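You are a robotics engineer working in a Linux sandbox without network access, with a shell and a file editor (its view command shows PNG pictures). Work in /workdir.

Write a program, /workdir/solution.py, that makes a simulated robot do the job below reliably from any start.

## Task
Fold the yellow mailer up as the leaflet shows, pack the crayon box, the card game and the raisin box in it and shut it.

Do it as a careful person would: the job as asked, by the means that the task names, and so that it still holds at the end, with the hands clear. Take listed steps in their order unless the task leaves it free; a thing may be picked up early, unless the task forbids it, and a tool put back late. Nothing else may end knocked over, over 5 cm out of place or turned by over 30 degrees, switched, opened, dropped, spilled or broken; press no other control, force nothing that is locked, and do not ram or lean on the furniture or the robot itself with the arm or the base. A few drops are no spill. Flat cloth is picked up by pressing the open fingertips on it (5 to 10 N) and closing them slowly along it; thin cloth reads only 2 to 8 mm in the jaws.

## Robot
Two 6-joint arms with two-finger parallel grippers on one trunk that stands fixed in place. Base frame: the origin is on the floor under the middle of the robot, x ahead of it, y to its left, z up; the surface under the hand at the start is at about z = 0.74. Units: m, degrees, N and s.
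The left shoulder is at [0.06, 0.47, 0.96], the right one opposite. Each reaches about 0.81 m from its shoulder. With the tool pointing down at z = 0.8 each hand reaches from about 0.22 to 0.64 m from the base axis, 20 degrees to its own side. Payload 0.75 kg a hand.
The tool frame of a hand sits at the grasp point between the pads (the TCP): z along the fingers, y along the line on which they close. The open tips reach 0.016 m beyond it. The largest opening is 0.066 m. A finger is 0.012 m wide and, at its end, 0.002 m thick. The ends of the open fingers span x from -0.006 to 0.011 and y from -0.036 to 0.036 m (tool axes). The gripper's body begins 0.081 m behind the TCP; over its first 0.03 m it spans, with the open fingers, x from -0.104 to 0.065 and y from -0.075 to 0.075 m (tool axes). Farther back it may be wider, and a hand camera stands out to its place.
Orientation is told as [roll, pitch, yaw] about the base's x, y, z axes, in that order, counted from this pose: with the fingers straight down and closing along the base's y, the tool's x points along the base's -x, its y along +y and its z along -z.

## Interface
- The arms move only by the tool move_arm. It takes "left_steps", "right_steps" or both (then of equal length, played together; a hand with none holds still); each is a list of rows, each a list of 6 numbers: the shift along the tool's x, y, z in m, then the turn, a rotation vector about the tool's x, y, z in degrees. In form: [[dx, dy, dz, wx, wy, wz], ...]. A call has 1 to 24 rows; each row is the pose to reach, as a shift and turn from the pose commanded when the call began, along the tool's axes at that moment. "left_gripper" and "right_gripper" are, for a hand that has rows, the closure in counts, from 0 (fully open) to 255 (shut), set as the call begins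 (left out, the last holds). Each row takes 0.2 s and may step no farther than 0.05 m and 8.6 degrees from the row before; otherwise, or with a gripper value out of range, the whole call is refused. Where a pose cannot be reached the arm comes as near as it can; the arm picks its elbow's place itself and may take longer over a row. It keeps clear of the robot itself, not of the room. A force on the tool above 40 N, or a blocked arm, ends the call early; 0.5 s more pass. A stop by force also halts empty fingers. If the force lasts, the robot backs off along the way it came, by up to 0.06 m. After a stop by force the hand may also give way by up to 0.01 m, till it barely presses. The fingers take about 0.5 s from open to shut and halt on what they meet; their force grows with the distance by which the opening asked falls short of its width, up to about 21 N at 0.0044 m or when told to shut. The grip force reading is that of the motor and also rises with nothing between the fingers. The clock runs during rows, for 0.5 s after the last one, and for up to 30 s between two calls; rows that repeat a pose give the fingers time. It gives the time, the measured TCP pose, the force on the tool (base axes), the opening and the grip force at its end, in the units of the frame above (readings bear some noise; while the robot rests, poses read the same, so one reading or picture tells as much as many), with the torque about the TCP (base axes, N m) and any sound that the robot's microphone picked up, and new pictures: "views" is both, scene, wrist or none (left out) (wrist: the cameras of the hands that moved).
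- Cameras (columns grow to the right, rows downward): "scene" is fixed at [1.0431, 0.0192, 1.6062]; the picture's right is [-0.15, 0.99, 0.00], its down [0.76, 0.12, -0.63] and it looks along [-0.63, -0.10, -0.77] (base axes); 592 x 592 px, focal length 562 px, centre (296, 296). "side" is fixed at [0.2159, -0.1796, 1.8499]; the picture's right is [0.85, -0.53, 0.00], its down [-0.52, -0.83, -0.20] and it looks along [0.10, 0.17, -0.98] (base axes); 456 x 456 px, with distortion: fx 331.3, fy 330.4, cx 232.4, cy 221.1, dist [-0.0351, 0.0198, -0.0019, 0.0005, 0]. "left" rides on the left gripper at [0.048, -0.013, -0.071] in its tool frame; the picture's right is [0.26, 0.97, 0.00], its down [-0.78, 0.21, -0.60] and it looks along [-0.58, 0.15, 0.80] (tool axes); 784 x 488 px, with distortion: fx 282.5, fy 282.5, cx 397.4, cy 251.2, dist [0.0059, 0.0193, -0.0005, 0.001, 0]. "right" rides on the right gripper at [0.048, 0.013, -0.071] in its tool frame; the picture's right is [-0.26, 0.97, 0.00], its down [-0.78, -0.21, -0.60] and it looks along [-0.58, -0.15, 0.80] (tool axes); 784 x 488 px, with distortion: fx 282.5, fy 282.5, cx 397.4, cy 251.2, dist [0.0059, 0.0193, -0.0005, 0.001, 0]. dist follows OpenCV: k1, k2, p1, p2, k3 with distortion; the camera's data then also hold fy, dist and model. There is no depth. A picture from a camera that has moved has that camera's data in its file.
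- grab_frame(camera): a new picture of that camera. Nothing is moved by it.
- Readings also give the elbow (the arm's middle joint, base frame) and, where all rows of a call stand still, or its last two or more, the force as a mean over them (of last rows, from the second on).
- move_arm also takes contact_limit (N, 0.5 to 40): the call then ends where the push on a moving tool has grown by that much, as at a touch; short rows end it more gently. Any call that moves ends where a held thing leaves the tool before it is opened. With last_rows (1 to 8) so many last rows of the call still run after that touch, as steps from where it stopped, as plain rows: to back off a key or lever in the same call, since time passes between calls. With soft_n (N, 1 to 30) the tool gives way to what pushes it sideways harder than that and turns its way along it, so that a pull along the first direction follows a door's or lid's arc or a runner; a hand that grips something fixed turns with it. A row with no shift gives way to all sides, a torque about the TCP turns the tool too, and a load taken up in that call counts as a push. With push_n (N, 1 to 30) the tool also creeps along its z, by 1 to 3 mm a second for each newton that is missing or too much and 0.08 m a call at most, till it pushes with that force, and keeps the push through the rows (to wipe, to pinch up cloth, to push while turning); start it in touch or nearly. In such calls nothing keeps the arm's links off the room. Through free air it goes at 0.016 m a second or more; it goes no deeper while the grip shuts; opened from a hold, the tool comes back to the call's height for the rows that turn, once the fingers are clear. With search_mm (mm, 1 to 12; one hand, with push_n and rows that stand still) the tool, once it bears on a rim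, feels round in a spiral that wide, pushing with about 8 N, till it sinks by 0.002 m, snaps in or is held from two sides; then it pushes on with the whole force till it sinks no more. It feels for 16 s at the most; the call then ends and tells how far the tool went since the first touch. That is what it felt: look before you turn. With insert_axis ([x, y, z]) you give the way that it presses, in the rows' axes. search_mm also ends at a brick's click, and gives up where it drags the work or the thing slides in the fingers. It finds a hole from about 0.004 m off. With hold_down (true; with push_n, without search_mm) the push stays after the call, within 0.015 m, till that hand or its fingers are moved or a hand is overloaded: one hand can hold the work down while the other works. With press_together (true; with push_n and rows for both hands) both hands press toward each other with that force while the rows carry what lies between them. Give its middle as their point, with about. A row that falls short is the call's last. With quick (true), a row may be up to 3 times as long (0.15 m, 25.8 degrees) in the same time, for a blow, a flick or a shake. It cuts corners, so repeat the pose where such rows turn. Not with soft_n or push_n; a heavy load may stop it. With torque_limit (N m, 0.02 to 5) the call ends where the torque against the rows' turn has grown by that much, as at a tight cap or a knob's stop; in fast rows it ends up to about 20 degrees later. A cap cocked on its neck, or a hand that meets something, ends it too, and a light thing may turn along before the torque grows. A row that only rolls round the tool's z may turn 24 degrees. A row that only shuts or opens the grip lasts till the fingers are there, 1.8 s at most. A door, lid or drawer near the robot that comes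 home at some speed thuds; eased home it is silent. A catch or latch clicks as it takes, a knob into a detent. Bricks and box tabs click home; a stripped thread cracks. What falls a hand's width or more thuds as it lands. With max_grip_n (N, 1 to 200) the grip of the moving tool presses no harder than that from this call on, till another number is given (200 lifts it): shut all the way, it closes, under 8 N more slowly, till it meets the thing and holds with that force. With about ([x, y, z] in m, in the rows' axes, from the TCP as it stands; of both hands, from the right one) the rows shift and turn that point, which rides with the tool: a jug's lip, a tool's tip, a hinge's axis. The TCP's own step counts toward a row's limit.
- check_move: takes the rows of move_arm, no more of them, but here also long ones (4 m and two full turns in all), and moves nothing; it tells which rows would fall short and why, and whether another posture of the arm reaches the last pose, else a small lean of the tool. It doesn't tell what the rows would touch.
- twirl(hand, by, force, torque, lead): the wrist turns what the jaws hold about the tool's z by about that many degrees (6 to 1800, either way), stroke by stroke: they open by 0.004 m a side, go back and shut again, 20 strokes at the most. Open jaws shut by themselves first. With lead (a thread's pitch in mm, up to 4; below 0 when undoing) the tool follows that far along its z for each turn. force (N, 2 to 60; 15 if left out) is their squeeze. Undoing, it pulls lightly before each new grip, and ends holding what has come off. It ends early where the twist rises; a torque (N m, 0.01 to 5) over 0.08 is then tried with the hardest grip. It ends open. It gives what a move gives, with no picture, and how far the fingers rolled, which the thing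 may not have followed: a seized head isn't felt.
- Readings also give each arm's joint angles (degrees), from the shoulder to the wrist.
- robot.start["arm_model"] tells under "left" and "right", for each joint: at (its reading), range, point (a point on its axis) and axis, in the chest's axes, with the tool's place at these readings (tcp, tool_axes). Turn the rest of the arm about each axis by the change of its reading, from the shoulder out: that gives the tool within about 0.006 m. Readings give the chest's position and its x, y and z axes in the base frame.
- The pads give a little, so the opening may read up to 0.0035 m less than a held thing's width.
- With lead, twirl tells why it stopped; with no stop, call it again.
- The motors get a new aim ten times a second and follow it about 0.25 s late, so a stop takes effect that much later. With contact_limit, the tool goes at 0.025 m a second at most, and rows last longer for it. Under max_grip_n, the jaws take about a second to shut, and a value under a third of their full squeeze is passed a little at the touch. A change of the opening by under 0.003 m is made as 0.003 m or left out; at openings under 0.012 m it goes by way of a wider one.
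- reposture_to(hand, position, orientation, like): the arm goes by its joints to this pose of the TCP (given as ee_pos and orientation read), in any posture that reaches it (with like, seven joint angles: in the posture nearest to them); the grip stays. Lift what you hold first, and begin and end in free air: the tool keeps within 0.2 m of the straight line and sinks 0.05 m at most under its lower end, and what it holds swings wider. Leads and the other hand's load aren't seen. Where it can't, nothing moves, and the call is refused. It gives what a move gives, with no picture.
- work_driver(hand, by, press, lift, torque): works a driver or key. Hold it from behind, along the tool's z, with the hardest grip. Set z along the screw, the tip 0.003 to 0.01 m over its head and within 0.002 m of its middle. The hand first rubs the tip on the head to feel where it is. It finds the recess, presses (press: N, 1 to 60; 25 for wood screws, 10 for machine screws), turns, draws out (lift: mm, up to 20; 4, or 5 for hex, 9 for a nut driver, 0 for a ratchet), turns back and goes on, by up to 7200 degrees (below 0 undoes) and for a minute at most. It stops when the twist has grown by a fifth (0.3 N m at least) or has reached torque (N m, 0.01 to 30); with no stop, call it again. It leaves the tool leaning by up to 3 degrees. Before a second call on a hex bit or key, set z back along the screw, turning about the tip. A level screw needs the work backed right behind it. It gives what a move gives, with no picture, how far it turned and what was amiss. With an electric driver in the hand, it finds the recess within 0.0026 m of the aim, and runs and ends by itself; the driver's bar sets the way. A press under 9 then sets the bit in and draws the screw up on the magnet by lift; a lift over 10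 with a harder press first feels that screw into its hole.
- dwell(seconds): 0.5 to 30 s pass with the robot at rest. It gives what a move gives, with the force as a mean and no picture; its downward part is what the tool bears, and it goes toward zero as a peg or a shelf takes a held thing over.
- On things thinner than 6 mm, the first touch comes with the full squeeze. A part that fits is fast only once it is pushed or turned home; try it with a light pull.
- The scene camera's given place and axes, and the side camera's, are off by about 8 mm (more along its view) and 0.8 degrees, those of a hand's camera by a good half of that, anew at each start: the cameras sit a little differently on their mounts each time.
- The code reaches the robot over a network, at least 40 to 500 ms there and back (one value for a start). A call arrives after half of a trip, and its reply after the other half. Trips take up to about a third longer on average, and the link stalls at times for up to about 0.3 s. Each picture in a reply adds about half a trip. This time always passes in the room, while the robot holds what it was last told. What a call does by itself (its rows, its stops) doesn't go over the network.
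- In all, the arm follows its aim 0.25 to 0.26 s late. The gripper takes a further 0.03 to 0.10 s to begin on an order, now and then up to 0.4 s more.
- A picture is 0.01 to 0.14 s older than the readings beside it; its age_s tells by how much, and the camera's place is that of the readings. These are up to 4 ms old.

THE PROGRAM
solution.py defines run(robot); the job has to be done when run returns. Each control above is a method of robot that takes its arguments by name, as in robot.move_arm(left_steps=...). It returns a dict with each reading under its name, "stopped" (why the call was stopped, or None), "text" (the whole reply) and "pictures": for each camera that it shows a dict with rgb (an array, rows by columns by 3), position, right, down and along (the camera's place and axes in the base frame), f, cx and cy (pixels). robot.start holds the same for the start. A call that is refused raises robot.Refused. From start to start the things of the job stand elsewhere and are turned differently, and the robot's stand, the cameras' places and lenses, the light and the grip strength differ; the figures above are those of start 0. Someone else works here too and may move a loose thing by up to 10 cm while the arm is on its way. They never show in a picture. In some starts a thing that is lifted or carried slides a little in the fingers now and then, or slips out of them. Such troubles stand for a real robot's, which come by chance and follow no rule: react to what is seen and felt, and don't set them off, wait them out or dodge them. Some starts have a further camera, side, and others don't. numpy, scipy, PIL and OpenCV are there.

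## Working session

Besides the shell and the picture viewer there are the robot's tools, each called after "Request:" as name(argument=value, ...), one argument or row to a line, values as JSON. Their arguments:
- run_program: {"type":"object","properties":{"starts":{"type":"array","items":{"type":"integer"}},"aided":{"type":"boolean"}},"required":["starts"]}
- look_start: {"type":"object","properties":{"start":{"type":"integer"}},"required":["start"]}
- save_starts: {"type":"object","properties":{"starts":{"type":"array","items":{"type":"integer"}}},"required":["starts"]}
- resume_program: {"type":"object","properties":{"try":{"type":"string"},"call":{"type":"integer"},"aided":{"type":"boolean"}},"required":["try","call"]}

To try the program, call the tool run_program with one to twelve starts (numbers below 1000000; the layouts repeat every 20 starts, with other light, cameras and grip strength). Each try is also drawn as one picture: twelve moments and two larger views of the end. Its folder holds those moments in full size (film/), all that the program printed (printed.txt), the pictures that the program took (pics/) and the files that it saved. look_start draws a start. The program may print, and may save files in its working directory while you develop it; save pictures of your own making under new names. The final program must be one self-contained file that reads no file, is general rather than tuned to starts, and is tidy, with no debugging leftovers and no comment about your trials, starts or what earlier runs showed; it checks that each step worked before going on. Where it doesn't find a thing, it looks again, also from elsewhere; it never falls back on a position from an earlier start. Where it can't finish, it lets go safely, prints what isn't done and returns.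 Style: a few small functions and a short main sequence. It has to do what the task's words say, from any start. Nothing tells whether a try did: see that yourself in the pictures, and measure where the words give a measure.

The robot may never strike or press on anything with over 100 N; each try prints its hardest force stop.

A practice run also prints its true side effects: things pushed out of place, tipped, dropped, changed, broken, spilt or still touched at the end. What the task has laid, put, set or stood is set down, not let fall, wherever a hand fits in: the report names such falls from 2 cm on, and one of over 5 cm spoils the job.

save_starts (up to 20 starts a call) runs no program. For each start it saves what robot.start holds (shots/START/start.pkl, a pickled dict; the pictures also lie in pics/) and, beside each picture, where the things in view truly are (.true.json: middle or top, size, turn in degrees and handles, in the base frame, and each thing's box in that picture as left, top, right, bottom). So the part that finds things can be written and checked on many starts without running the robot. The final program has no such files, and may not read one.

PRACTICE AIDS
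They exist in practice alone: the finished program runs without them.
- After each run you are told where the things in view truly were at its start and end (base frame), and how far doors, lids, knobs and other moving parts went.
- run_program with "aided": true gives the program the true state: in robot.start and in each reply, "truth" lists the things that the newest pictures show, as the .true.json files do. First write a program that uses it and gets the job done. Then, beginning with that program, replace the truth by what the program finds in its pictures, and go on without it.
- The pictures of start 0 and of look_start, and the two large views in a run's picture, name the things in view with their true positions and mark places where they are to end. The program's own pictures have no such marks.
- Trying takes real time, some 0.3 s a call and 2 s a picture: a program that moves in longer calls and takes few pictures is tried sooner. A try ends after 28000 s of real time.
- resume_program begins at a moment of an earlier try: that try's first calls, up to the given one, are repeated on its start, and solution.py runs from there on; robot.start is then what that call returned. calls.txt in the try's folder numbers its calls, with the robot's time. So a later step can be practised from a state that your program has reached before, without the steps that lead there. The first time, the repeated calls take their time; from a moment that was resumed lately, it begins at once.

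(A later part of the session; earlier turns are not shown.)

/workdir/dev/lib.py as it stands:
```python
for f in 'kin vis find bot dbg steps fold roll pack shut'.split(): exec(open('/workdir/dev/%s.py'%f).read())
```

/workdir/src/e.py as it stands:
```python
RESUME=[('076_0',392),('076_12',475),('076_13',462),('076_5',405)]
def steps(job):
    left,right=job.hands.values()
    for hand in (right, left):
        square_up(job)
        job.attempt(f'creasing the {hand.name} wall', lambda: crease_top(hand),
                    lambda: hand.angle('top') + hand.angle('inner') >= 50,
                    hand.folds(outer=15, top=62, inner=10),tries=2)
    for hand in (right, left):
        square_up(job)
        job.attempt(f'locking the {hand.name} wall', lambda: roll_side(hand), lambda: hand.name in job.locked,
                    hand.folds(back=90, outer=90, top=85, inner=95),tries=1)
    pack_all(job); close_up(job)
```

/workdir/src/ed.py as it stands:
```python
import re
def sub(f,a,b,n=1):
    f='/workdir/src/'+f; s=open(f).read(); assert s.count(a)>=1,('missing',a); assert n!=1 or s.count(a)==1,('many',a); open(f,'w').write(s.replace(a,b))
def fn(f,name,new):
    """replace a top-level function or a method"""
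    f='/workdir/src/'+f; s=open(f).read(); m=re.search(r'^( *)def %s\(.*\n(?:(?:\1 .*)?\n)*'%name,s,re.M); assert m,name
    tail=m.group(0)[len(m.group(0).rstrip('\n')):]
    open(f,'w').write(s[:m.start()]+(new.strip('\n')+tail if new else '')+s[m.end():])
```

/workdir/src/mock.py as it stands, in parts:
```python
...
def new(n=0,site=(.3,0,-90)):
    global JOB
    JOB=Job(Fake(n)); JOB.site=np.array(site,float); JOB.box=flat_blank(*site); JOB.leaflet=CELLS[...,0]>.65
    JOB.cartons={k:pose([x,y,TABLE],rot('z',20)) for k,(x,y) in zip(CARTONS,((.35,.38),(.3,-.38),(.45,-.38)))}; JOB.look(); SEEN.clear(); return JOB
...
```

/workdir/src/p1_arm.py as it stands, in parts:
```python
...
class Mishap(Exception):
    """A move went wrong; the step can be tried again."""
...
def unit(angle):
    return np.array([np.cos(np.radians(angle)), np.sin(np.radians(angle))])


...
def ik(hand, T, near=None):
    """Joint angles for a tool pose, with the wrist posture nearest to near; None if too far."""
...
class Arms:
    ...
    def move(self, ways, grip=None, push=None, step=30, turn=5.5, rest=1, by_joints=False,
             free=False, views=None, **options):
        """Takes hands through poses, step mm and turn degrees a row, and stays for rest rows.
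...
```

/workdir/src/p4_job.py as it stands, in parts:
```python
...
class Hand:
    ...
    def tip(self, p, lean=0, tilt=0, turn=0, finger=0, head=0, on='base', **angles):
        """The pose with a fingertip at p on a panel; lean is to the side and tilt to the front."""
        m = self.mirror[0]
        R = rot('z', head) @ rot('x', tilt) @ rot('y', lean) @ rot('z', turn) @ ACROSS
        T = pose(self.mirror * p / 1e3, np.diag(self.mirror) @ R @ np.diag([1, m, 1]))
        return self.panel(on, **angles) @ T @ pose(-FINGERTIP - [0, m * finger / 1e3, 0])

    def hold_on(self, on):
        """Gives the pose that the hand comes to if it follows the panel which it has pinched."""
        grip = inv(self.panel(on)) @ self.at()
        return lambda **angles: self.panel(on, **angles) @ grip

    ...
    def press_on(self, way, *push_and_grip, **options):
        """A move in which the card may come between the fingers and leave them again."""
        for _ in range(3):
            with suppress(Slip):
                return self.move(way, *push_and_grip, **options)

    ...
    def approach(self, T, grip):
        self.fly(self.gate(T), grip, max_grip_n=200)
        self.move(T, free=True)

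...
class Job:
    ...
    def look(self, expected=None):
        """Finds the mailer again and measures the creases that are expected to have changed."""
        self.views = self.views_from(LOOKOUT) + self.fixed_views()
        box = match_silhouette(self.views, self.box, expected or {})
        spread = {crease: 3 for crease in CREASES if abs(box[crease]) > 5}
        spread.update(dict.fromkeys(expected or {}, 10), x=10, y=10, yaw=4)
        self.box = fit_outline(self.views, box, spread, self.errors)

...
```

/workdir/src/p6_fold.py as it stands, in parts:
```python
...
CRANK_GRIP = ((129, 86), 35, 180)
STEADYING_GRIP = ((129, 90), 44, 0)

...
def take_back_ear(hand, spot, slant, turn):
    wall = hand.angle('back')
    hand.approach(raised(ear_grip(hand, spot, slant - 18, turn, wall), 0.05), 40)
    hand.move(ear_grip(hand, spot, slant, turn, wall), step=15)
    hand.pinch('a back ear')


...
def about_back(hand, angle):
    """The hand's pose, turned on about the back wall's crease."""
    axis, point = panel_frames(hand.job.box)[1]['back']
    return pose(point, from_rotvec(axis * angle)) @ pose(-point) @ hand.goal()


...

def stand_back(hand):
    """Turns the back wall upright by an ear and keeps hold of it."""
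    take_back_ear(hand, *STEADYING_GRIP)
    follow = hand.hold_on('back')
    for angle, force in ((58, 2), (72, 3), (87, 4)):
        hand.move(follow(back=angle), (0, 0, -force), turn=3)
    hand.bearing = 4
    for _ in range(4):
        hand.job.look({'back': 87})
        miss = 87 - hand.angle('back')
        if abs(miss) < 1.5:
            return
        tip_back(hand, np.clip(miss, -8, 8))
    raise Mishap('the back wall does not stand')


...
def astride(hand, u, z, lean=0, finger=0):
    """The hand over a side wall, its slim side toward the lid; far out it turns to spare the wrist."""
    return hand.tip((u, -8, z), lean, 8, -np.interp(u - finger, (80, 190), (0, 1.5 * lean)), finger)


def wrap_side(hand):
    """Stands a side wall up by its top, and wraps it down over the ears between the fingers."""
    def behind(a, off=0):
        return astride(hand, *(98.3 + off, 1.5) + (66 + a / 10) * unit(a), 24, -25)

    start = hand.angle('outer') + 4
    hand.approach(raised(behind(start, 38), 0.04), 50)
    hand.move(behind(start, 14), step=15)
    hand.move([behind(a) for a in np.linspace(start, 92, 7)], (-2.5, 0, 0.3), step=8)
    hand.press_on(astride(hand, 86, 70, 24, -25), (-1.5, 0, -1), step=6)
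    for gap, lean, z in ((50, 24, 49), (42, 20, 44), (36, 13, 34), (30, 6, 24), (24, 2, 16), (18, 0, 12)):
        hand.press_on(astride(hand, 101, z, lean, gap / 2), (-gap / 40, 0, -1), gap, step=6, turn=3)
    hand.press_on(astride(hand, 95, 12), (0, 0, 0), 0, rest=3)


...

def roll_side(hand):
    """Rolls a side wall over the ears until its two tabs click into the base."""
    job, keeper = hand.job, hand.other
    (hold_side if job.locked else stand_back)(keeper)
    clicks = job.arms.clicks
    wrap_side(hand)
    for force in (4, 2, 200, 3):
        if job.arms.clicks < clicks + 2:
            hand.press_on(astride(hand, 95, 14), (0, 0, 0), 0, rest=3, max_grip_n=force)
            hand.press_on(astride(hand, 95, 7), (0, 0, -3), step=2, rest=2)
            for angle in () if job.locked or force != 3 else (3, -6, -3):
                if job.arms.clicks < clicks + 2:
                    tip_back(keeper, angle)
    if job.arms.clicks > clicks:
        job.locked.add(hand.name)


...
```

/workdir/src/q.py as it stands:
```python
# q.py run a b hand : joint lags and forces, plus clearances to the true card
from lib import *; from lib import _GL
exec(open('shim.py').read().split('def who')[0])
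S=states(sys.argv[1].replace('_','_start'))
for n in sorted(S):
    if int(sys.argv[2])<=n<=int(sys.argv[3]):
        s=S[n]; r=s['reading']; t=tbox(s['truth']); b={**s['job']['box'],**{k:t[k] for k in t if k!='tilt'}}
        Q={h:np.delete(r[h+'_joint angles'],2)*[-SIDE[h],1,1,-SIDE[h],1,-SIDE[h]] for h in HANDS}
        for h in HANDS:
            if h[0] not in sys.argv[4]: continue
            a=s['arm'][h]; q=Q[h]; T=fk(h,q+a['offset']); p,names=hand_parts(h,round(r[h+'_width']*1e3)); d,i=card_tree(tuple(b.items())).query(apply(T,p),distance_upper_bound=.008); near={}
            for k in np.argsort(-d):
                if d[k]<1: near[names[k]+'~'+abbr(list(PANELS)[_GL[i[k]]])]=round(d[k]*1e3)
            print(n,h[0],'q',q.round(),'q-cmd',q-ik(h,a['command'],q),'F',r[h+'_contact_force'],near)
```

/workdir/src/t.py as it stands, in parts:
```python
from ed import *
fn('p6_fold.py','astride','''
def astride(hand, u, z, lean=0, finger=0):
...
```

Request:
resume_program(
  try="076_start0",
  call=392,
  aided=true,
)

```text
start 0: the program ran to its end; ended at 1219 s after 80 calls; force stops 0; side effects: none; picture: runs/078_start0/film.png
truly, at the start (base frame, m): yellow mailer middle [0.373, -0.103, 0.741], turned -65.0 degrees; crayon box middle [0.285, 0.28, 0.748], turned 108.0 degrees; yellow mailer inside top [0.377, -0.101, 0.743], turned -65.0 degrees; card game middle [0.255, -0.371, 0.749], turned 83.0 degrees; raisin box middle [0.454, -0.432, 0.749], turned 100.0 degrees; yellow mailer left outer wall middle [0.318, 0.016, 0.741], turned to -0.0 degrees (shut 90.0, open 0.0); yellow mailer left back ear middle [0.402, 0.043, 0.741], turned to 0.0 degrees (shut 90.0, open 0.0); yellow mailer left wall top middle [0.303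, 0.048, 0.741], turned to 0.0 degrees (shut 90.0, open 0.0); yellow mailer left inner wall middle [0.288, 0.08, 0.741], turned to 0.0 degrees (shut 90.0, open 0.0); yellow mailer left front ear middle [0.243, -0.031, 0.741], turned to -0.0 degrees (shut 90.0, open 0.0); yellow mailer back wall middle [0.454, -0.065, 0.741], turned to -0.0 degrees (shut 90.0, open 0.0); yellow mailer left lid wing middle [0.486, 0.073, 0.741], turned to 0.0 degrees (shut 90.0, open 0.0); yellow mailer front wall middle [0.293, -0.14, 0.741], turned to 0.0 degrees (shut 90.0, open 0.0); yellow mailer lid middle [0.533, -0.028, 0.741], turned to -0.0 degrees (shut 90.0, open 0.0); yellow mailer right back ear middle [0.504, -0.174, 0.741], turned to 0.0 degrees (shut 90.0, open 0.0); yellow mailer right outer wall middle [0.429, -0.221, 0.741], turned to -0.0 degrees (shut 90.0, open 0.0)
truly, at the end (base frame, m): yellow mailer middle [0.4, -0.011, 0.741], turned -88.0 degrees; crayon box middle [0.294, 0.332, 0.748], turned 91.0 degrees; yellow mailer inside top [0.404, -0.011, 0.743], turned -88.0 degrees; card game middle [0.255, -0.371, 0.749], turned 83.0 degrees; raisin box middle [0.454, -0.432, 0.749], turned 100.0 degrees; yellow mailer right inner wall middle [0.407, -0.18, 0.793], turned to 10.2 degrees (shut 90.0, open 0.0); yellow mailer left inner wall middle [0.394, 0.157, 0.793], turned to 10.4 degrees (shut 90.0, open 0.0); yellow mailer right front ear middle [0.37, -0.106, 0.774], turned to 92.4 degrees (shut 90.0, open 0.0); yellow mailer right wall top middle [0.407, -0.174, 0.758], turned to 58.8 degrees (shut 90.0, open 0.0); yellow mailer left wall top middle [0.394, 0.152, 0.758], turned to 60.8 degrees (shut 90.0, open 0.0); yellow mailer left front ear middle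 [0.363, 0.084, 0.774], turned to 86.8 degrees (shut 90.0, open 0.0); yellow mailer right outer wall middle [0.405, -0.141, 0.748], turned to 12.0 degrees (shut 90.0, open 0.0); yellow mailer left outer wall middle [0.396, 0.12, 0.748], turned to 11.4 degrees (shut 90.0, open 0.0); yellow mailer right back ear middle [0.465, -0.104, 0.781], turned to 87.3 degrees (shut 90.0, open 0.0); yellow mailer left back ear middle [0.458, 0.088, 0.781], turned to 86.3 degrees (shut 90.0, open 0.0); yellow mailer front wall middle [0.342, -0.013, 0.774], turned to 85.8 degrees (shut 90.0, open 0.0)
truly, parts that move: yellow mailer left outer wall turns from 90 (shut) to 0 (open) degrees: -0 at the start, -0 to 44.2 on the way, 11.4 at the end; yellow mailer left back ear turns from 90 (shut) to 0 (open) degrees: 0 at the start, 0 to 87.7 on the way, 86.3 at the end; yellow mailer left wall top turns from 90 (shut) to 0 (open) degrees: 0 at the start, -4.3 to 107.4 on the way, 60.8 at the end; yellow mailer left inner wall turns from 90 (shut) to 0 (open) degrees: 0 at the start, 0 to 21.9 on the way, 10.4 at the end; yellow mailer left front ear turns from 90 (shut) to 0 (open) degrees: -0 at the start, -0 to 93.7 on the way, 86.8 at the end; yellow mailer back wall turns from 90 (shut) to 0 (open) degrees: -0 at the start, -0 to 92.4 on the way, 44.2 at the end; yellow mailer left lid wing turns from 90 (shut) to 0 (open) degrees: 0 at the start, 0 to 0 on the way, 0 at the end; yellow mailer front wall turns from 90 (shut) to 0 (open) degrees: 0 at the start, 0 to 90.3 on the way, 85.8 at the end
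locking the right wall: the back wall does not stand
FAILURE locking the right wall did not work
```

```bash
cd /workdir; src/lg 078_0
```

```text
== 078_0
392 creasing right wall -> front=91(88) back=41(42) RO=12(13) RT=59(59) RI=11(10) (403,-7,-89)
418 creasing left wall -> front=90(88) back=41(42) LO=13(12) LT=63(61) LI=9(10) (400,-9,-89)
444 locking right wall -> front=82(88) back=83(85) (402,-11,-88) -> front=82(90) back=81(82) (402,-10,-87) -> front=83(86) back=91(92) (402,-10,-87) -> front=83(86) back=91(92) (402,-10,-88)
467   MISHAP back wall does not stand ['roll_side', 'stand_back'] -> front=83(86) back=43(44) RO=13(12) RT=67(59) RI=2(10) (400,-11,-88)
472 FAILURE locking right wall did not work
472 FAILURE locking right wall did not work
472 end t=1218 real=293 cpu=25
```

```bash
cd /workdir; src/tr 078_0 444 480; cd src; python q.py 078_0 447 470 l
```

```text
444 look front=90(88) back=41(42) LO=13(12) LT=63(61) LI=9(10) @396,-7,-89.5 (400,-9,-89)
444 locking the right wall t=1170
447 take_back_ear:3 l[-1,0,3]
448 pinch:1 l[-1,0,3]w2.1 | LBE=88 @400,-10,-89 
449 stand_back:5 l[1,0,0] | back=59 LBE=87 @401,-11,-88 
450 stand_back:5 l[1,0,0] | back=72 @402,-11,-88 
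451 stand_back:5 l[1,1,1] | back=85 
454 look front=82(88) back=83(85) @399,-7,-88.1 (402,-11,-88)
455 tip_back:1 l[1,6,6] | front=90 back=82 LFE=90 @402,-10,-87 
458 look front=82(90) back=81(82) @399,-9,-87.7 (402,-10,-87)
459 tip_back:1 l[0,3,2] | front=86 back=92 LFE=88 LBE=88 
462 look front=83(86) back=91(92) @399,-8,-87.7 (402,-10,-87)
463 tip_back:1 l[0,1,-1] | LBE=87 @402,-10,-88 
466 look front=83(86) back=91(92) @398,-8,-87.9 (402,-10,-88)
467 tip_back:1 l[1,-1,-3] | back=91 LFE=87 LBE=86 
467 MISHAP the back wall does not stand ['roll_side', 'stand_back']
468 withdraw:9 l[4,-1,-5]w17.1 | back=44 LO=11 @400,-11,-88 
472 look front=83(86) back=43(44) RO=13(12) RT=67(59) RI=2(10) @397,-10,-88.2 (400,-11,-88)
472 FAILURE locking the right wall did not work
472 FAILURE locking the right wall did not work
472 end t=1218 real=293 cpu=25
447 l q [-42.  49.  61.  -6.  71. 138.] q-cmd [-0.1  0.   1.6  0.1 -0.8 -0.3] F [-8.4, 7.4, 0.9] {}
449 l q [-48.  40.  81.   9.  50. 124.] q-cmd [ 0.2  0.1  0.1  0.2 -0.3  0.3] F [5.2, -5.5, 8.2] {'tip~LBE': 1}
450 l q [-54.  37.  92.  32.  39. 100.] q-cmd [ 0.2  0.  -0.3  0.2  0.2  0. ] F [0.7, -1.8, 9.6] {'tip~LBE': 1}
451 l q [-60.  38. 100.  65.  38.  64.] q-cmd [ 0.4 -0.5 -0.4  0.3  0.2  0.3] F [0.9, -2.7, 10.7] {'fing~LFE': 6, 'tip~LFE': 4, 'tip~LBE': 1}
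454 l q [-60.  38. 100.  65.  38.  64.] q-cmd [ 0.3 -0.5 -0.4  0.3  0.2  0.3] F [1.9, -2.2, 10.0] {'fing~LFE': 6, 'tip~LFE': 5, 'tip~LBE': 1}
455 l q [-61.  38. 101.  72.  41.  57.] q-cmd [ 0.8 -0.7 -0.8  0.6  0.6  0.5] F [2.5, -4.3, 14.3] {'fing~LFE': 4, 'tip~LBE': 1, 'tip~LFE': 3}
458 l q [-61.  38. 101.  72.  41.  57.] q-cmd [ 0.8 -0.7 -0.8  0.6  0.6  0.5] F [3.5, -3.3, 14.6] {'fing~LFE': 4, 'tip~LBE': 1, 'tip~LFE': 3}
459 l q [-63.  41. 102.  81.  45.  46.] q-cmd [ 0.4 -0.5 -0.6  0.6  0.6  0.3] F [1.1, 2.0, 14.2] {'fing~LFE': 2, 'tip~LBE': 1, 'fing~front': 2, 'tip~LFE': 2}
462 l q [-63.  41. 102.  81.  45.  46.] q-cmd [ 0.4 -0.5 -0.6  0.6  0.6  0.3] F [0.8, 0.5, 14.7] {'fing~LFE': 2, 'tip~LBE': 1, 'fing~front': 2, 'tip~LFE': 2}
463 l q [-62.  40. 102.  76.  42.  52.] q-cmd [-0.  -0.1 -0.5  0.8  0.6 -0.4] F [0.9, -1.3, 11.2] {'tip~LBE': 1, 'fing~front': 2, 'fing~LFE': 1, 'tip~LFE': 1}
466 l q [-62.  40. 102.  76.  42.  52.] q-cmd [-0.  -0.1 -0.5  0.8  0.6 -0.4] F [0.3, -2.7, 10.5] {'tip~LBE': 1, 'fing~front': 2, 'fing~LFE': 1, 'tip~LFE': 1}
467 l q [-61.  39. 101.  69.  39.  60.] q-cmd [-0.1 -0.  -0.   1.1  0.2 -0.5] F [1.7, -5.0, 7.4] {'fing~LFE': 3, 'tip~LBE': 0, 'tip~LFE': 2, 'fing~front': 4}
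468 l q [-60.  39. 102.  69.  39.  60.] q-cmd [-0.   0.5  0.9 -0.1 -0.1 -0.3] F [-1.6, 2.9, 0.9] {'fing~LFE': 1, 'tip~LBE': 8, 'tip~LFE': 2, 'fing~front': 2}
469 l q [-69.  11. 130.  66.  44.  56.] q-cmd [ 0.7  1.2 -0.3 -0.5 -0.3  1. ] F [2.7, -6.6, -4.1] {}
```

```bash
cd /workdir/src; python - <<'E'
from ed import *
sub('p6_fold.py','STEADYING_GRIP = ((129, 90), 44, 0)','STEADYING_GRIP = ((129, 97), 47, 0)')
fn('p6_fold.py','stand_back','''
def stand_back(hand):
    """Turns the back wall nearly upright by an ear and keeps hold of it."""
    take_back_ear(hand, *STEADYING_GRIP)
    follow = hand.hold_on('back')
    for angle, force in ((58, 2), (72, 3), (86, 4)):
        hand.move(follow(back=angle), (0, 0, -force), turn=3)
    hand.bearing = 4
    hand.job.look({'back': 86})
    if not 76 < hand.angle('back') < 90:
        raise Mishap('the back wall does not stand')
''')
fn('p6_fold.py','tip_back','')
fn('p6_fold.py','roll_side','''
def roll_side(hand):
    """Rolls a side wall over the ears until its two tabs click into the base."""
    job, keeper = hand.job, hand.other
    (hold_side if job.locked else stand_back)(keeper)
    clicks = job.arms.clicks
    wrap_side(hand)
    for force, angle in ((200, 0), (4, 0), (2, 6), (200, 0), (4, 0), (2, -4), (3, -4), (3, -4)):
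        if job.arms.clicks < clicks + 2:
            hand.press_on(astride(hand, 95, 14), (0, 0, 0), 0, rest=3, max_grip_n=force)
            if angle and not job.locked:
                keeper.press_on(about_back(keeper, angle), (0, 0, -4), turn=1)
            hand.press_on(astride(hand, 95, 7), (0, 0, -3), step=2, rest=2)
    if job.arms.clicks > clicks:
        job.locked.add(hand.name)
''')
sub('p6_fold.py',"    hand.press_on(astride(hand, 95, 12), (0, 0, 0), 0, rest=3)\n","")
sub('e.py',"('076_0',392)","('078_0',444)")
E
./mk dbg e.py
```

```text
(no output)
```

Request:
resume_program(
  try="078_start0",
  call=444,
  aided=true,
)

```text
start 0: the program ran to its end; ended at 1253 s after 48 calls; force stops 0; side effects: none; picture: runs/079_start0/film.png
truly, at the start (base frame, m): yellow mailer middle [0.373, -0.103, 0.741], turned -65.0 degrees; crayon box middle [0.285, 0.28, 0.748], turned 108.0 degrees; yellow mailer inside top [0.377, -0.101, 0.743], turned -65.0 degrees; card game middle [0.255, -0.371, 0.749], turned 83.0 degrees; raisin box middle [0.454, -0.432, 0.749], turned 100.0 degrees; yellow mailer left outer wall middle [0.318, 0.016, 0.741], turned to -0.0 degrees (shut 90.0, open 0.0); yellow mailer left back ear middle [0.402, 0.043, 0.741], turned to 0.0 degrees (shut 90.0, open 0.0); yellow mailer left wall top middle [0.303, 0.048, 0.741], turned to 0.0 degrees (shut 90.0, open 0.0); yellow mailer left inner wall middle [0.288, 0.08, 0.741], turned to 0.0 degrees (shut 90.0, open 0.0); yellow mailer left front ear middle [0.243, -0.031, 0.741], turned to -0.0 degrees (shut 90.0, open 0.0); yellow mailer back wall middle [0.454, -0.065, 0.741], turned to -0.0 degrees (shut 90.0, open 0.0); yellow mailer left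 lid wing middle [0.486, 0.073, 0.741], turned to 0.0 degrees (shut 90.0, open 0.0); yellow mailer front wall middle [0.293, -0.14, 0.741], turned to 0.0 degrees (shut 90.0, open 0.0); yellow mailer lid middle [0.533, -0.028, 0.741], turned to -0.0 degrees (shut 90.0, open 0.0); yellow mailer right back ear middle [0.504, -0.174, 0.741], turned to 0.0 degrees (shut 90.0, open 0.0); yellow mailer right outer wall middle [0.429, -0.221, 0.741], turned to -0.0 degrees (shut 90.0, open 0.0)
truly, at the end (base frame, m): yellow mailer middle [0.39, -0.022, 0.741], turned -85.0 degrees; crayon box middle [0.294, 0.332, 0.748], turned 91.0 degrees; yellow mailer inside top [0.394, -0.021, 0.743], turned -85.0 degrees; card game middle [0.255, -0.371, 0.749], turned 83.0 degrees; raisin box middle [0.454, -0.432, 0.749], turned 100.0 degrees; yellow mailer left inner wall middle [0.374, 0.15, 0.787], turned to 10.2 degrees (shut 90.0, open 0.0); yellow mailer right inner wall middle [0.405, -0.172, 0.783], turned to 28.5 degrees (shut 90.0, open 0.0); yellow mailer right front ear middle [0.369, -0.118, 0.772], turned to 92.9 degrees (shut 90.0, open 0.0); yellow mailer left wall top middle [0.375, 0.142, 0.753], turned to 60.8 degrees (shut 90.0, open 0.0); yellow mailer right wall top middle [0.406, -0.184, 0.751], turned to 80.8 degrees (shut 90.0, open 0.0); yellow mailer left front ear middle [0.351, 0.073, 0.772], turned to 83.3 degrees (shut 90.0, open 0.0); yellow mailer right outer wall middle [0.403, -0.152, 0.744], turned to 5.0 degrees (shut 90.0, open 0.0); yellow mailer left outer wall middle [0.378, 0.108, 0.745], turned to 6.8 degrees (shut 90.0, open 0.0); yellow mailer right back ear middle [0.458, -0.109, 0.781], turned to 93.2 degrees (shut 90.0, open 0.0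); yellow mailer left back ear middle [0.441, 0.085, 0.781], turned to 74.8 degrees (shut 90.0, open 0.0); yellow mailer front wall middle [0.335, -0.027, 0.774], turned to 91.3 degrees (shut 90.0, open 0.0)
truly, parts that move: yellow mailer left outer wall turns from 90 (shut) to 0 (open) degrees: -0 at the start, -0 to 44.2 on the way, 6.8 at the end; yellow mailer left back ear turns from 90 (shut) to 0 (open) degrees: 0 at the start, 0 to 90.8 on the way, 74.8 at the end; yellow mailer left wall top turns from 90 (shut) to 0 (open) degrees: 0 at the start, -4.3 to 107.4 on the way, 60.8 at the end; yellow mailer left inner wall turns from 90 (shut) to 0 (open) degrees: 0 at the start, 0 to 21.9 on the way, 10.2 at the end; yellow mailer left front ear turns from 90 (shut) to 0 (open) degrees: -0 at the start, -0 to 93.7 on the way, 83.3 at the end; yellow mailer back wall turns from 90 (shut) to 0 (open) degrees: -0 at the start, -0 to 86.6 on the way, 47.1 at the end; yellow mailer left lid wing turns from 90 (shut) to 0 (open) degrees: 0 at the start, 0 to 0 on the way, 0 at the end; yellow mailer front wall turns from 90 (shut) to 0 (open) degrees: 0 at the start, 0 to 92.4 on the way, 91.3 at the end
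FAILURE locking the right wall did not work
```

```bash
cd /workdir; src/lg 079_0
```

```text
== 079_0
444 locking right wall -> front=84(88) back=85(86) (400,-10,-89) -> front=87(91) back=46(47) LFE=93(83) LBE=84(75) RO=5(5) RT=76(81) RI=34(28) (390,-22,-85)
492 FAILURE locking right wall did not work
492 FAILURE locking right wall did not work
492 end t=1252 real=146 cpu=10
```

```bash
cd /workdir; src/tr 079_0 444 470; cd src; python q.py 079_0 456 462 r
```

```text
444 locking the right wall t=1170
447 take_back_ear:3 l[0,-1,2]
448 pinch:1 l[-1,-1,2]w2.1 | LBE=88 @400,-10,-89 
449 stand_back:5 l[0,0,0] | back=59 
450 stand_back:5 l[0,0,0] | back=73 
451 stand_back:5 l[-1,0,0] | back=86 LBE=89 
454 look front=84(88) back=85(86) @397,-8,-89.0 (400,-10,-89)
456 approach:2 r[-1,1,-2] | back=87 
457 wrap_side:7 l[-1,0,-1] r[0,1,3] | RT=63 RI=14 
458 wrap_side:8 l[-2,-1,-1] r[-7,-3,8] | LBE=91 RO=22 RT=90 RI=20 @399,-9,-90 
459 press_on:4 l[-3,-1,-2] r[-4,-3,2] | RO=16 RT=104 RI=23 @399,-10,-90 
460 press_on:4 l[-2,-1,-2] r[0,-1,3]w50.7 | RFE=101 RBE=102 RO=20 RT=114 RI=25 
461 press_on:4 l[-2,-1,-2] r[-2,-1,3]w41.7 | LBE=90 RFE=99 RBE=99 RO=16 RT=119 
462 press_on:4 l[-2,-1,-2] r[-2,0,3]w36.0 | RFE=97 RBE=97 RO=9 RT=128 RI=26 
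463 press_on:4 l[-2,-1,-2] r[-3,0,4]w30.0 | RFE=100 RBE=100 RO=6 RT=135 
464 press_on:4 l[-2,-1,-2] r[-4,0,4]w23.7 | RFE=104 RBE=104 RO=4 RT=142 
465 press_on:4 l[-1,-2,-2] r[-4,0,5]w17.7 | LBE=89 RFE=105 RBE=105 RO=3 RT=144 RI=27 
466 press_on:4 l[-2,-3,-3] r[-5,-1,5]w2.4 | RFE=99 RBE=99 RO=-3 RT=139 RI=32 @398,-11,-90,t1 
467 press_on:4 l[-2,-3,-3] r[-1,1,5] | LBE=88 RFE=94 RBE=94 RO=-0 RT=112 RI=61 @398,-11,-90 
468 press_on:4 l[-2,-4,-4] r[0,0,3]w2.7 | LBE=89 RFE=93 RBE=93 RO=-4 RT=117 RI=55 @397,-12,-90,t1 
469 press_on:4 l[-2,-4,-4] r[-2,0,5] | LBE=88 RFE=96 RBE=96 RO=-0 @398,-12,-90 
470 press_on:4 l[-2,-5,-5] r[0,-1,2]w3.0 | RFE=93 RBE=93 RO=-3 RT=118 RI=54 @397,-12,-90,t1 
456 r q [  29.   18.  125.   43.   23. -158.] q-cmd [ 0.1  0.2  0.1  0.  -0.1 -0.4] F [1.6, 0.7, 4.0] {}
457 r q [  33.   26.  123.   53.   18. -165.] q-cmd [-0.  -0.1  1.1 -0.  -0.2  0.1] F [-4.5, -3.8, 4.5] {'fing~RI': 2, 'tip~RI': 3}
458 r q [  43.   23.  110.   28.   26. -152.] q-cmd [-0.   0.5  1.1 -0.9  0.1  0.9] F [-4.0, -4.3, 0.1] {'tip~RI': 2}
459 r q [  43.   26.  108.   28.   25. -154.] q-cmd [ 0.1  0.   1.  -0.5  0.1  0.5] F [-6.5, -5.7, 2.5] {'tip~RI': 1}
460 r q [  46.   28.  103.   24.   27. -158.] q-cmd [-0.4 -0.1  1.1 -0.5  0.1  0.2] F [-5.8, -6.5, 3.7] {'tip~RI': 1}
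461 r q [  47.   30.  101.   16.   29. -149.] q-cmd [-0.3  0.1  0.7 -0.2  0.3  0. ] F [-5.6, -6.9, 3.4] {'tip~RI': 1}
462 r q [  49.   33.   97.    3.   34. -136.] q-cmd [-0.1  0.3  0.6 -0.4  0.2  0.3] F [-7.4, -8.3, 2.9] {'tip~RI': 1}
```

```bash
cd /workdir/src; python - <<'E'
from ed import *
fn('p6_fold.py','astride','''
def astride(hand, u, z, gap=0, lean=0, turn=0):
    """The hand over a side wall with its inner fingertip at u and z, its slim side to the lid."""
    return hand.tip((u, -8 - turn / 6, z), lean, 8 + turn / 12, turn, -gap / 2)
''')
fn('p6_fold.py','wrap_side','''
def wrap_side(hand):
    """Scoops a side wall up, takes its top between the fingers and wraps it over the ears."""
    def under(a):
        return astride(hand, *(99.8, 1.5) + 55 * unit(a), 62, 48, -np.interp(a, (30, 88), (90, 58)))

    start = max(hand.angle('outer') - 8, 4)
    hand.approach(astride(hand, 205, 60, 62, 44, -90), 62)
    hand.move(astride(hand, 178, 3 + 55 * unit(start)[1], 62, 48, -90), step=15)
    for part in np.array_split(np.linspace(start, 88, 9), 3):
        hand.move([under(a) for a in part], (-2, 0, 0.3), step=8)
    for u, z, gap, lean, turn in ((102, 72, 62, 46, -52), (74, 70, 62, 44, -48), (60, 65, 50, 28, -20),
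                                  (62, 55, 42, 18, -5), (66, 40, 36, 11, 0), (71, 27, 30, 5, 0),
                                  (77, 17, 24, 2, 0), (83, 12, 18, 0, 0)):
        hand.press_on(astride(hand, u, z, gap, lean, turn), (-gap / 50, 0, -0.7), gap, step=6, turn=3)
''')
E
for s in "(.3,0,-90)"; do python mock.py "$s"| cut -c1-420 | tail -n +7; done; cat > t.py <<'E'
from mock import *
np.set_printoptions(suppress=True,precision=0,linewidth=200)
j=new(); h=j.hands['right']
for site in ((.4,0,-90),(.42,.02,-94),(.38,-.02,-86),(.42,-.02,-86)):
  j.place=site
  print(*[ik('right',astride(h,*a))[3:] for a in ((205,110,62,44,-90),(178,7,62,48,-90),(147,29,62,48,-90),(127,49,62,48,-74),(101,56,62,48,-58),(102, 72, 62, 46, -52), (74, 70, 62, 44, -48), (60, 65, 50, 28, -20),(62, 55, 42, 18, -5))])
E
python t.py
```

```text
creasing the right wall | crease_top<_attempt: r.cam~RFE=2 hands=19
creasing the left wall | crease_top<_attempt: l.cam~LFE=2 hands=19
locking the right wall | wrap_side<roll_side<_attempt: r.j5=4 | press_on<wrap_side<roll_side: r.j5=4 r.cam~RI=3 | withdraw<_attempt: r.tip~RFE=1 r.tip~RI=1 r.tip~RT=7
locking the left wall | wrap_side<roll_side<_attempt: l.j5=4 | press_on<wrap_side<roll_side: l.j5=4 l.cam~LI=3 | withdraw<_attempt: l.tip~LFE=1 l.tip~LI=1 l.tip~LT=7 r.tip~RFE=0 r.tip~RT=1
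folding the lid | shut_lid<_attempt<close_up: l.cam~tuck=2 l.rail~tuck=1 l.jump=-31 l.rail~LW=1
[482, 1441.3999999999987]
[  66.   45. -120.] [  91.   43. -148.] [  89.   41. -141.] [  90.   39. -155.] [  92.   37. -171.] [  86.   35. -171.] [  83.   32. -168.] [  37.   27. -148.] [  13.   33. -139.]
[  69.   40. -117.] [  97.   40. -147.] [  94.   37. -139.] [  94.   35. -153.] [  95.   33. -169.] [  89.   31. -168.] [  83.   28. -163.] [  31.   27. -137.] [   9.   35. -131.]
[  63.   50. -124.] [  84.   46. -149.] [  84.   44. -143.] [  85.   43. -158.] [  88.   41. -174.] [  83.   39. -174.] [  81.   35. -173.] [  42.   28. -159.] [  17.   31. -147.]
[  59.   52. -120.] [  78.   48. -142.] [  77.   46. -136.] [  78.   45. -151.] [  81.   43. -167.] [  76.   41. -168.] [  74.   38. -166.] [  39.   32. -157.] [  17.   35. -150.]
```

```bash
cd /workdir/src; python - <<'E'
from ed import *
sub('p6_fold.py','-8 - turn / 6','-8 - turn / 5')
sub('p6_fold.py','62, 48, -np.interp(a, (30, 88), (90, 58)))','64, 49 - a / 10, -np.interp(a, (30, 88), (90, 58)))')
sub('p6_fold.py','(102, 72, 62, 46, -52), (74, 70, 62, 44, -48)','(102, 71, 64, 40, -50), (70, 70, 64, 40, -46)')
sub('p6_fold.py','60, 62, 44, -90), 62)','60, 64, 44, -90), 64)')
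sub('p6_fold.py','[1], 62, 48','[1], 64, 48')
E
python mock.py | cut -c1-420 | tail -n +9; ./mk dbg e.py
```

```text
locking the right wall | press_on<wrap_side<roll_side: r.cam~RI=4 | withdraw<_attempt: r.tip~RFE=1 r.tip~RI=1 r.tip~RT=7
locking the left wall | press_on<wrap_side<roll_side: l.cam~LI=4 | withdraw<_attempt: l.tip~LFE=1 l.tip~LI=1 l.tip~LT=7 r.tip~RFE=0 r.tip~RT=1
folding the lid | shut_lid<_attempt<close_up: l.cam~tuck=2 l.rail~tuck=1 l.jump=-31 l.rail~LW=1
[482, 1440.9999999999986]
```

Request:
resume_program(
  try="078_start0",
  call=444,
  aided=true,
)

```text
start 0: the program ran to its end; ended at 1366 s after 106 calls; force stops 0; side effects: none; picture: runs/080_start0/film.png
truly, at the start (base frame, m): yellow mailer middle [0.373, -0.103, 0.741], turned -65.0 degrees; crayon box middle [0.285, 0.28, 0.748], turned 108.0 degrees; yellow mailer inside top [0.377, -0.101, 0.743], turned -65.0 degrees; card game middle [0.255, -0.371, 0.749], turned 83.0 degrees; raisin box middle [0.454, -0.432, 0.749], turned 100.0 degrees; yellow mailer left outer wall middle [0.318, 0.016, 0.741], turned to -0.0 degrees (shut 90.0, open 0.0); yellow mailer left back ear middle [0.402, 0.043, 0.741], turned to 0.0 degrees (shut 90.0, open 0.0); yellow mailer left wall top middle [0.303, 0.048, 0.741], turned to 0.0 degrees (shut 90.0, open 0.0); yellow mailer left inner wall middle [0.288, 0.08, 0.741], turned to 0.0 degrees (shut 90.0, open 0.0); yellow mailer left front ear middle [0.243, -0.031, 0.741], turned to -0.0 degrees (shut 90.0, open 0.0); yellow mailer back wall middle [0.454, -0.065, 0.741], turned to -0.0 degrees (shut 90.0, open 0.0); yellow mailer left lid wing middle [0.486, 0.073, 0.741], turned to 0.0 degrees (shut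 90.0, open 0.0); yellow mailer front wall middle [0.293, -0.14, 0.741], turned to 0.0 degrees (shut 90.0, open 0.0); yellow mailer lid middle [0.533, -0.028, 0.741], turned to -0.0 degrees (shut 90.0, open 0.0); yellow mailer right back ear middle [0.504, -0.174, 0.741], turned to 0.0 degrees (shut 90.0, open 0.0); yellow mailer right outer wall middle [0.429, -0.221, 0.741], turned to -0.0 degrees (shut 90.0, open 0.0)
truly, at the end (base frame, m): yellow mailer middle [0.396, -0.011, 0.741], turned -91.0 degrees; crayon box middle [0.398, 0.023, 0.751], turned -1.0 degrees; yellow mailer inside top [0.4, -0.011, 0.743], turned -91.0 degrees; card game middle [0.255, -0.371, 0.749], turned 83.0 degrees; raisin box middle [0.454, -0.432, 0.749], turned 100.0 degrees; yellow mailer right lid wing middle [0.453, -0.123, 0.862], turned to -1.2 degrees (shut 90.0, open 0.0); yellow mailer left lid wing middle [0.457, 0.099, 0.862], turned to 0.0 degrees (shut 90.0, open 0.0); yellow mailer right wall top middle [0.394, -0.106, 0.807], turned to 82.8 degrees (shut 90.0, open 0.0); yellow mailer right outer wall middle [0.394, -0.109, 0.774], turned to 89.6 degrees (shut 90.0, open 0.0); yellow mailer left wall top middle [0.398, 0.084, 0.807], turned to 80.4 degrees (shut 90.0, open 0.0); yellow mailer left outer wall middle [0.398, 0.088, 0.774], turned to 89.6 degrees (shut 90.0, open 0.0); yellow mailer left inner wall middle [0.398, 0.081, 0.776], turned to 98.9 degrees (shut 90.0, open 0.0); yellow mailer tuck flap middle [0.457, -0.012, 0.945], turned to -0.0 degrees (shut 90.0, open 0.0); yellow mailer lid middle [0.455, -0.012, 0.861], turned to -0.5 degrees (shut 90.0, open 0.0); leaflet middle [0.828, -0.155, 0.873], turned -94.0 degrees; yellow mailer back wall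 middle [0.453, -0.012, 0.774], turned to 89.2 degrees (shut 90.0, open 0.0)
truly, parts that move: yellow mailer left outer wall turns from 90 (shut) to 0 (open) degrees: -0 at the start, -0 to 90.4 on the way, 89.6 at the end; yellow mailer left back ear turns from 90 (shut) to 0 (open) degrees: 0 at the start, 0 to 94.3 on the way, 89.5 at the end; yellow mailer left wall top turns from 90 (shut) to 0 (open) degrees: 0 at the start, 0 to 99 on the way, 80.4 at the end; yellow mailer left inner wall turns from 90 (shut) to 0 (open) degrees: 0 at the start, 0 to 107.3 on the way, 98.9 at the end; yellow mailer left front ear turns from 90 (shut) to 0 (open) degrees: -0 at the start, -0 to 91.8 on the way, 89.5 at the end; yellow mailer back wall turns from 90 (shut) to 0 (open) degrees: -0 at the start, -0 to 89.2 on the way, 89.2 at the end; yellow mailer left lid wing turns from 90 (shut) to 0 (open) degrees: 0 at the start, 0 to 0 on the way, 0 at the end; yellow mailer front wall turns from 90 (shut) to 0 (open) degrees: 0 at the start, 0 to 89.2 on the way, 89.2 at the end
FAILURE the crayon box is nowhere to be seen
```

```bash
cd /workdir; src/lg 080_0;  src/tr 080_0 454 490
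```

```text
== 080_0
444 locking right wall -> front=86(88) back=85(86) (401,-9,-88)
467 STOP press_on:4<wrap_side:13 stopped in row 3 (right hand): held thing left tool; commanded pose is now measured one [] -> front=83(88) back=85(86) RO=87(90) RT=78(81) RI=109(98) (396,-10,-88)
488 locking left wall -> front=88(89) back=88(89) LO=89(90) LT=77(80) LI=113(99) RI=110(96) (396,-11,-91)
524 packing crayon box -> front=88(89) back=88(89) LI=114(99) RI=110(96) (396,-11,-91)
538 packing crayon box
550 FAILURE crayon box is nowhere to be seen
550 FAILURE crayon box is nowhere to be seen
550 end t=1366 real=289 cpu=20
454 look front=86(88) back=85(86) @398,-7,-88.3 (401,-9,-88)
455 approach:1 r[1,3,0]w63.6 | @402,-9,-88 
456 approach:2 r[1,2,-2] | @401,-9,-88 
457 wrap_side:7 l[0,0,-1] r[-2,1,3] | @402,-9,-88 
458 wrap_side:9 l[2,1,-3] r[1,7,7] | LBE=93 RO=35 @402,-2,-90 
459 wrap_side:9 l[2,1,-3] r[-5,3,7] | LBE=94 RBE=88 RO=65 @399,-1,-92 
460 wrap_side:9 l[2,1,-3] r[-6,-1,6] | RBE=90 RO=90 @398,-1,-92 
461 press_on:4 l[1,1,-4] r[-4,-2,1]w63.6 | RO=79 @397,-1,-93 
462 press_on:4 l[1,1,-4] r[-4,-1,3]w63.6 | RO=87 RT=76 RI=15 
463 press_on:4 l[1,1,-4] r[-3,-1,2]w49.8 | RO=84 RT=82 RI=18 @397,-2,-93 
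464 press_on:4 l[1,0,-4] r[-3,0,3]w42.6 | RW=-1 RO=86 RT=90 RI=22 
465 press_on:4 l[1,0,-4] r[-5,0,4]w36.0 | RO=90 RT=99 RI=34 
466 press_on:4 l[1,0,-4] r[-5,0,5]w28.5 | LBE=93 RI=53 @397,-3,-93 
467 press_on:4 l[1,0,-4] r[-7,2,10]w24.0 | LBE=94 RFE=91 RT=98 RI=62 @397,-2,-93 
467 STOP press_on:4 stopped in row 3 (right hand): the held thing left the tool; the commanded pose is now the measured one []
468 press_on:4 l[1,0,-4] r[-6,1,10]w24.0 | RT=99 
469 press_on:4 l[1,0,-4] r[-8,1,14]w22.5 | LBE=93 RFE=89 RO=89 RT=98 RI=64 
470 press_on:4 l[-1,-2,-4] r[-8,0,12]w22.2 | LBE=92 RT=96 RI=66 @396,-5,-93 
471 press_on:4 l[-1,-2,-4] r[-8,0,19] | RI=67 
472 press_on:4 l[-1,-3,-4] r[-6,-1,11]w23.4 | LBE=89 RT=95 @395,-8,-92 
473 press_on:4 l[-2,-3,-4] r[-6,-2,9] | LBE=88 @394,-9,-92 
474 press_on:4 l[-2,-4,-4] r[-1,-2,5]w26.4 | LBE=81 RBE=89 RI=68 @393,-15,-92,t1 
475 press_on:4 l[-2,2,2] | LBE=80 LO=11 RT=93 RI=70 @392,-16,-90,t1 
476 press_on:4 l[-2,1,2] r[0,-2,5] | LBE=78 @392,-16,-90 
477 press_on:4 l[-4,-1,2] r[4,-1,4]w8.7 | LBE=89 RFE=90 RBE=90 RO=90 RT=72 RI=108 @391,-13,-89,t1 
478 press_on:4 l[-3,-1,2] r[4,0,5] | LBE=88 RT=74 RI=106 @392,-13,-89 
479 press_on:4 l[-3,-2,2] r[4,-2,0]w9.0 | RT=81 RI=99 @391,-13,-89,t1 click, click
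480 press_on:4 l[-3,-2,1] r[4,-2,2] | LBE=87 @391,-12,-89 
481 withdraw:9 l[-1,0,1] r[3,-2,3]w24.3 | LBE=88 RI=98 @395,-10,-89 
482 withdraw:10 l[-1,0,0] r[2,1,3] | lid=-1 @396,-10,-88 
485 renew_command:4 r[0,2,3]
488 look front=83(88) back=85(86) RO=87(90) RT=78(81) RI=109(98) @392,-9,-88.7 (396,-10,-88)
488 locking the left wall t=1246
```

```bash
cd /workdir; src/tr 080_0 488 550
```

```text
488 look front=83(88) back=85(86) RO=87(90) RT=78(81) RI=109(98) @392,-9,-88.7 (396,-10,-88)
488 locking the left wall t=1246
491 hold_side:2 r[-1,1,2]
492 hold_side:3 r[-1,2,2]w8.4 | RT=82 RI=99 @396,-9,-89 
493 bear:1 r[0,0,0]
496 wrap_side:7 l[-1,2,2] r[0,0,0] | RI=98 
497 wrap_side:9 l[-1,4,6] r[2,2,0] | LO=42 @397,-10,-89 
498 wrap_side:9 l[-4,-1,4] r[1,1,0] | LO=67 LI=11 @397,-9,-89,t1 
499 wrap_side:9 l[1,2,3] r[1,1,0] | LBE=91 LO=90 @397,-9,-89,t2 
500 press_on:4 l[0,-3,2]w64.2 r[0,1,0] | LO=81 @398,-9,-89 
501 press_on:4 l[0,-1,2]w64.8 r[0,1,0] | LO=90 LT=74 LI=15 
502 press_on:4 l[0,-2,1]w50.1 r[1,2,0] | LT=79 LI=17 @399,-10,-89 
503 press_on:4 l[-1,-2,1]w40.2 r[2,2,0] | LT=91 LI=20 @401,-11,-91 
504 press_on:4 l[-2,0,5]w36.3 r[3,3,0] | LT=99 LI=30 @403,-12,-91 
505 press_on:4 l[-2,1,3]w30.3 r[4,3,-1] | LFE=91 LBE=90 LI=53 @403,-13,-92 
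506 press_on:4 l[-4,1,9]w23.7 r[5,3,-1] | LI=60 @403,-14,-92 
507 press_on:4 l[-7,1,13]w23.4 r[5,3,-1] | LFE=90 LI=61 
508 press_on:4 l[-8,0,11]w21.9 r[5,2,-1] | LFE=89 LBE=89 LO=89 LT=97 LI=65 @403,-14,-91 
509 press_on:4 l[-9,0,18] r[5,2,-1]
510 press_on:4 l[-7,-2,10]w23.1 r[3,-1,-2] | LT=96 LI=66 @400,-12,-92 
511 press_on:4 l[-8,-3,9] r[2,-2,-3]
512 press_on:4 l[-4,-7,3]w26.1 r[-1,-7,-4] | @395,-8,-92,t1 
513 press_on:4 l[-4,-7,5] r[-1,-7,-4] | @395,-8,-92 
514 press_on:4 l[1,-4,1]w8.7 r[2,-6,-4] | LFE=90 LBE=90 LO=90 LT=73 LI=107 RT=83 @397,-11,-92 
515 press_on:4 l[0,-3,7] r[2,-5,-4] | LT=74 LI=106 
516 press_on:4 l[1,-5,1]w9.0 r[2,-5,-5] | LT=80 LI=100 
517 press_on:4 l[1,-5,2] r[2,-5,-5] | front=89 click, click
518 withdraw:9 l[0,-2,4]w24.3 r[2,-5,-5] | LI=99 @396,-11,-91 
519 withdraw:10 l[2,-2,2] r[2,-5,-5] | back=89 lid=-0 
520 withdraw:9 r[0,-3,-2]w24.0 | RI=96 
524 look front=88(89) back=88(89) LO=89(90) LT=77(80) LI=113(99) RI=110(96) @392,-10,-91.5 (396,-11,-91)
524 packing the crayon box t=1318
525 pick_up:10 l[-1,3,1]w66.0
526 pick_up:10 l[1,-2,2]w66.0
527 pick_up:15 l[1,-1,0]
528 pick_up:16 l[1,-1,-1]w49.8 | cray[293, 332, 749],91.0 
529 pick_up:17 l[-3,1,3] | cray[294, 328, 792],91.0,t1 
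530 deliver:2 l[-1,-2,-3] | cray[377, 203, 791],-1.0 
531 deliver:3 l[0,1,1] | cray[397, 22, 825],0.0 
532 set_down:2 l[1,-1,2] | cray[398, 23, 752],-1.0 
533 set_down:3 l[0,0,2]w56.7 | cray[398, 23, 751],-1.0 
534 set_down:4 l[-1,0,2]
535 deliver:5 l[-1,-2,-1]
538 look front=88(89) back=88(89) LI=114(99) RI=110(96) @393,-10,-91.5 (396,-11,-91)
538 packing the crayon box t=1349
539 locate:5 l[0,2,-2] r[1,1,-2]
542 locate:5 l[-2,0,2] r[0,0,2]
545 locate:5 l[2,-1,0] r[-2,1,0]
548 locate:5 l[-2,-1,-3] r[1,0,-3]
550 FAILURE the crayon box is nowhere to be seen
550 FAILURE the crayon box is nowhere to be seen
550 end t=1366 real=289 cpu=20
```

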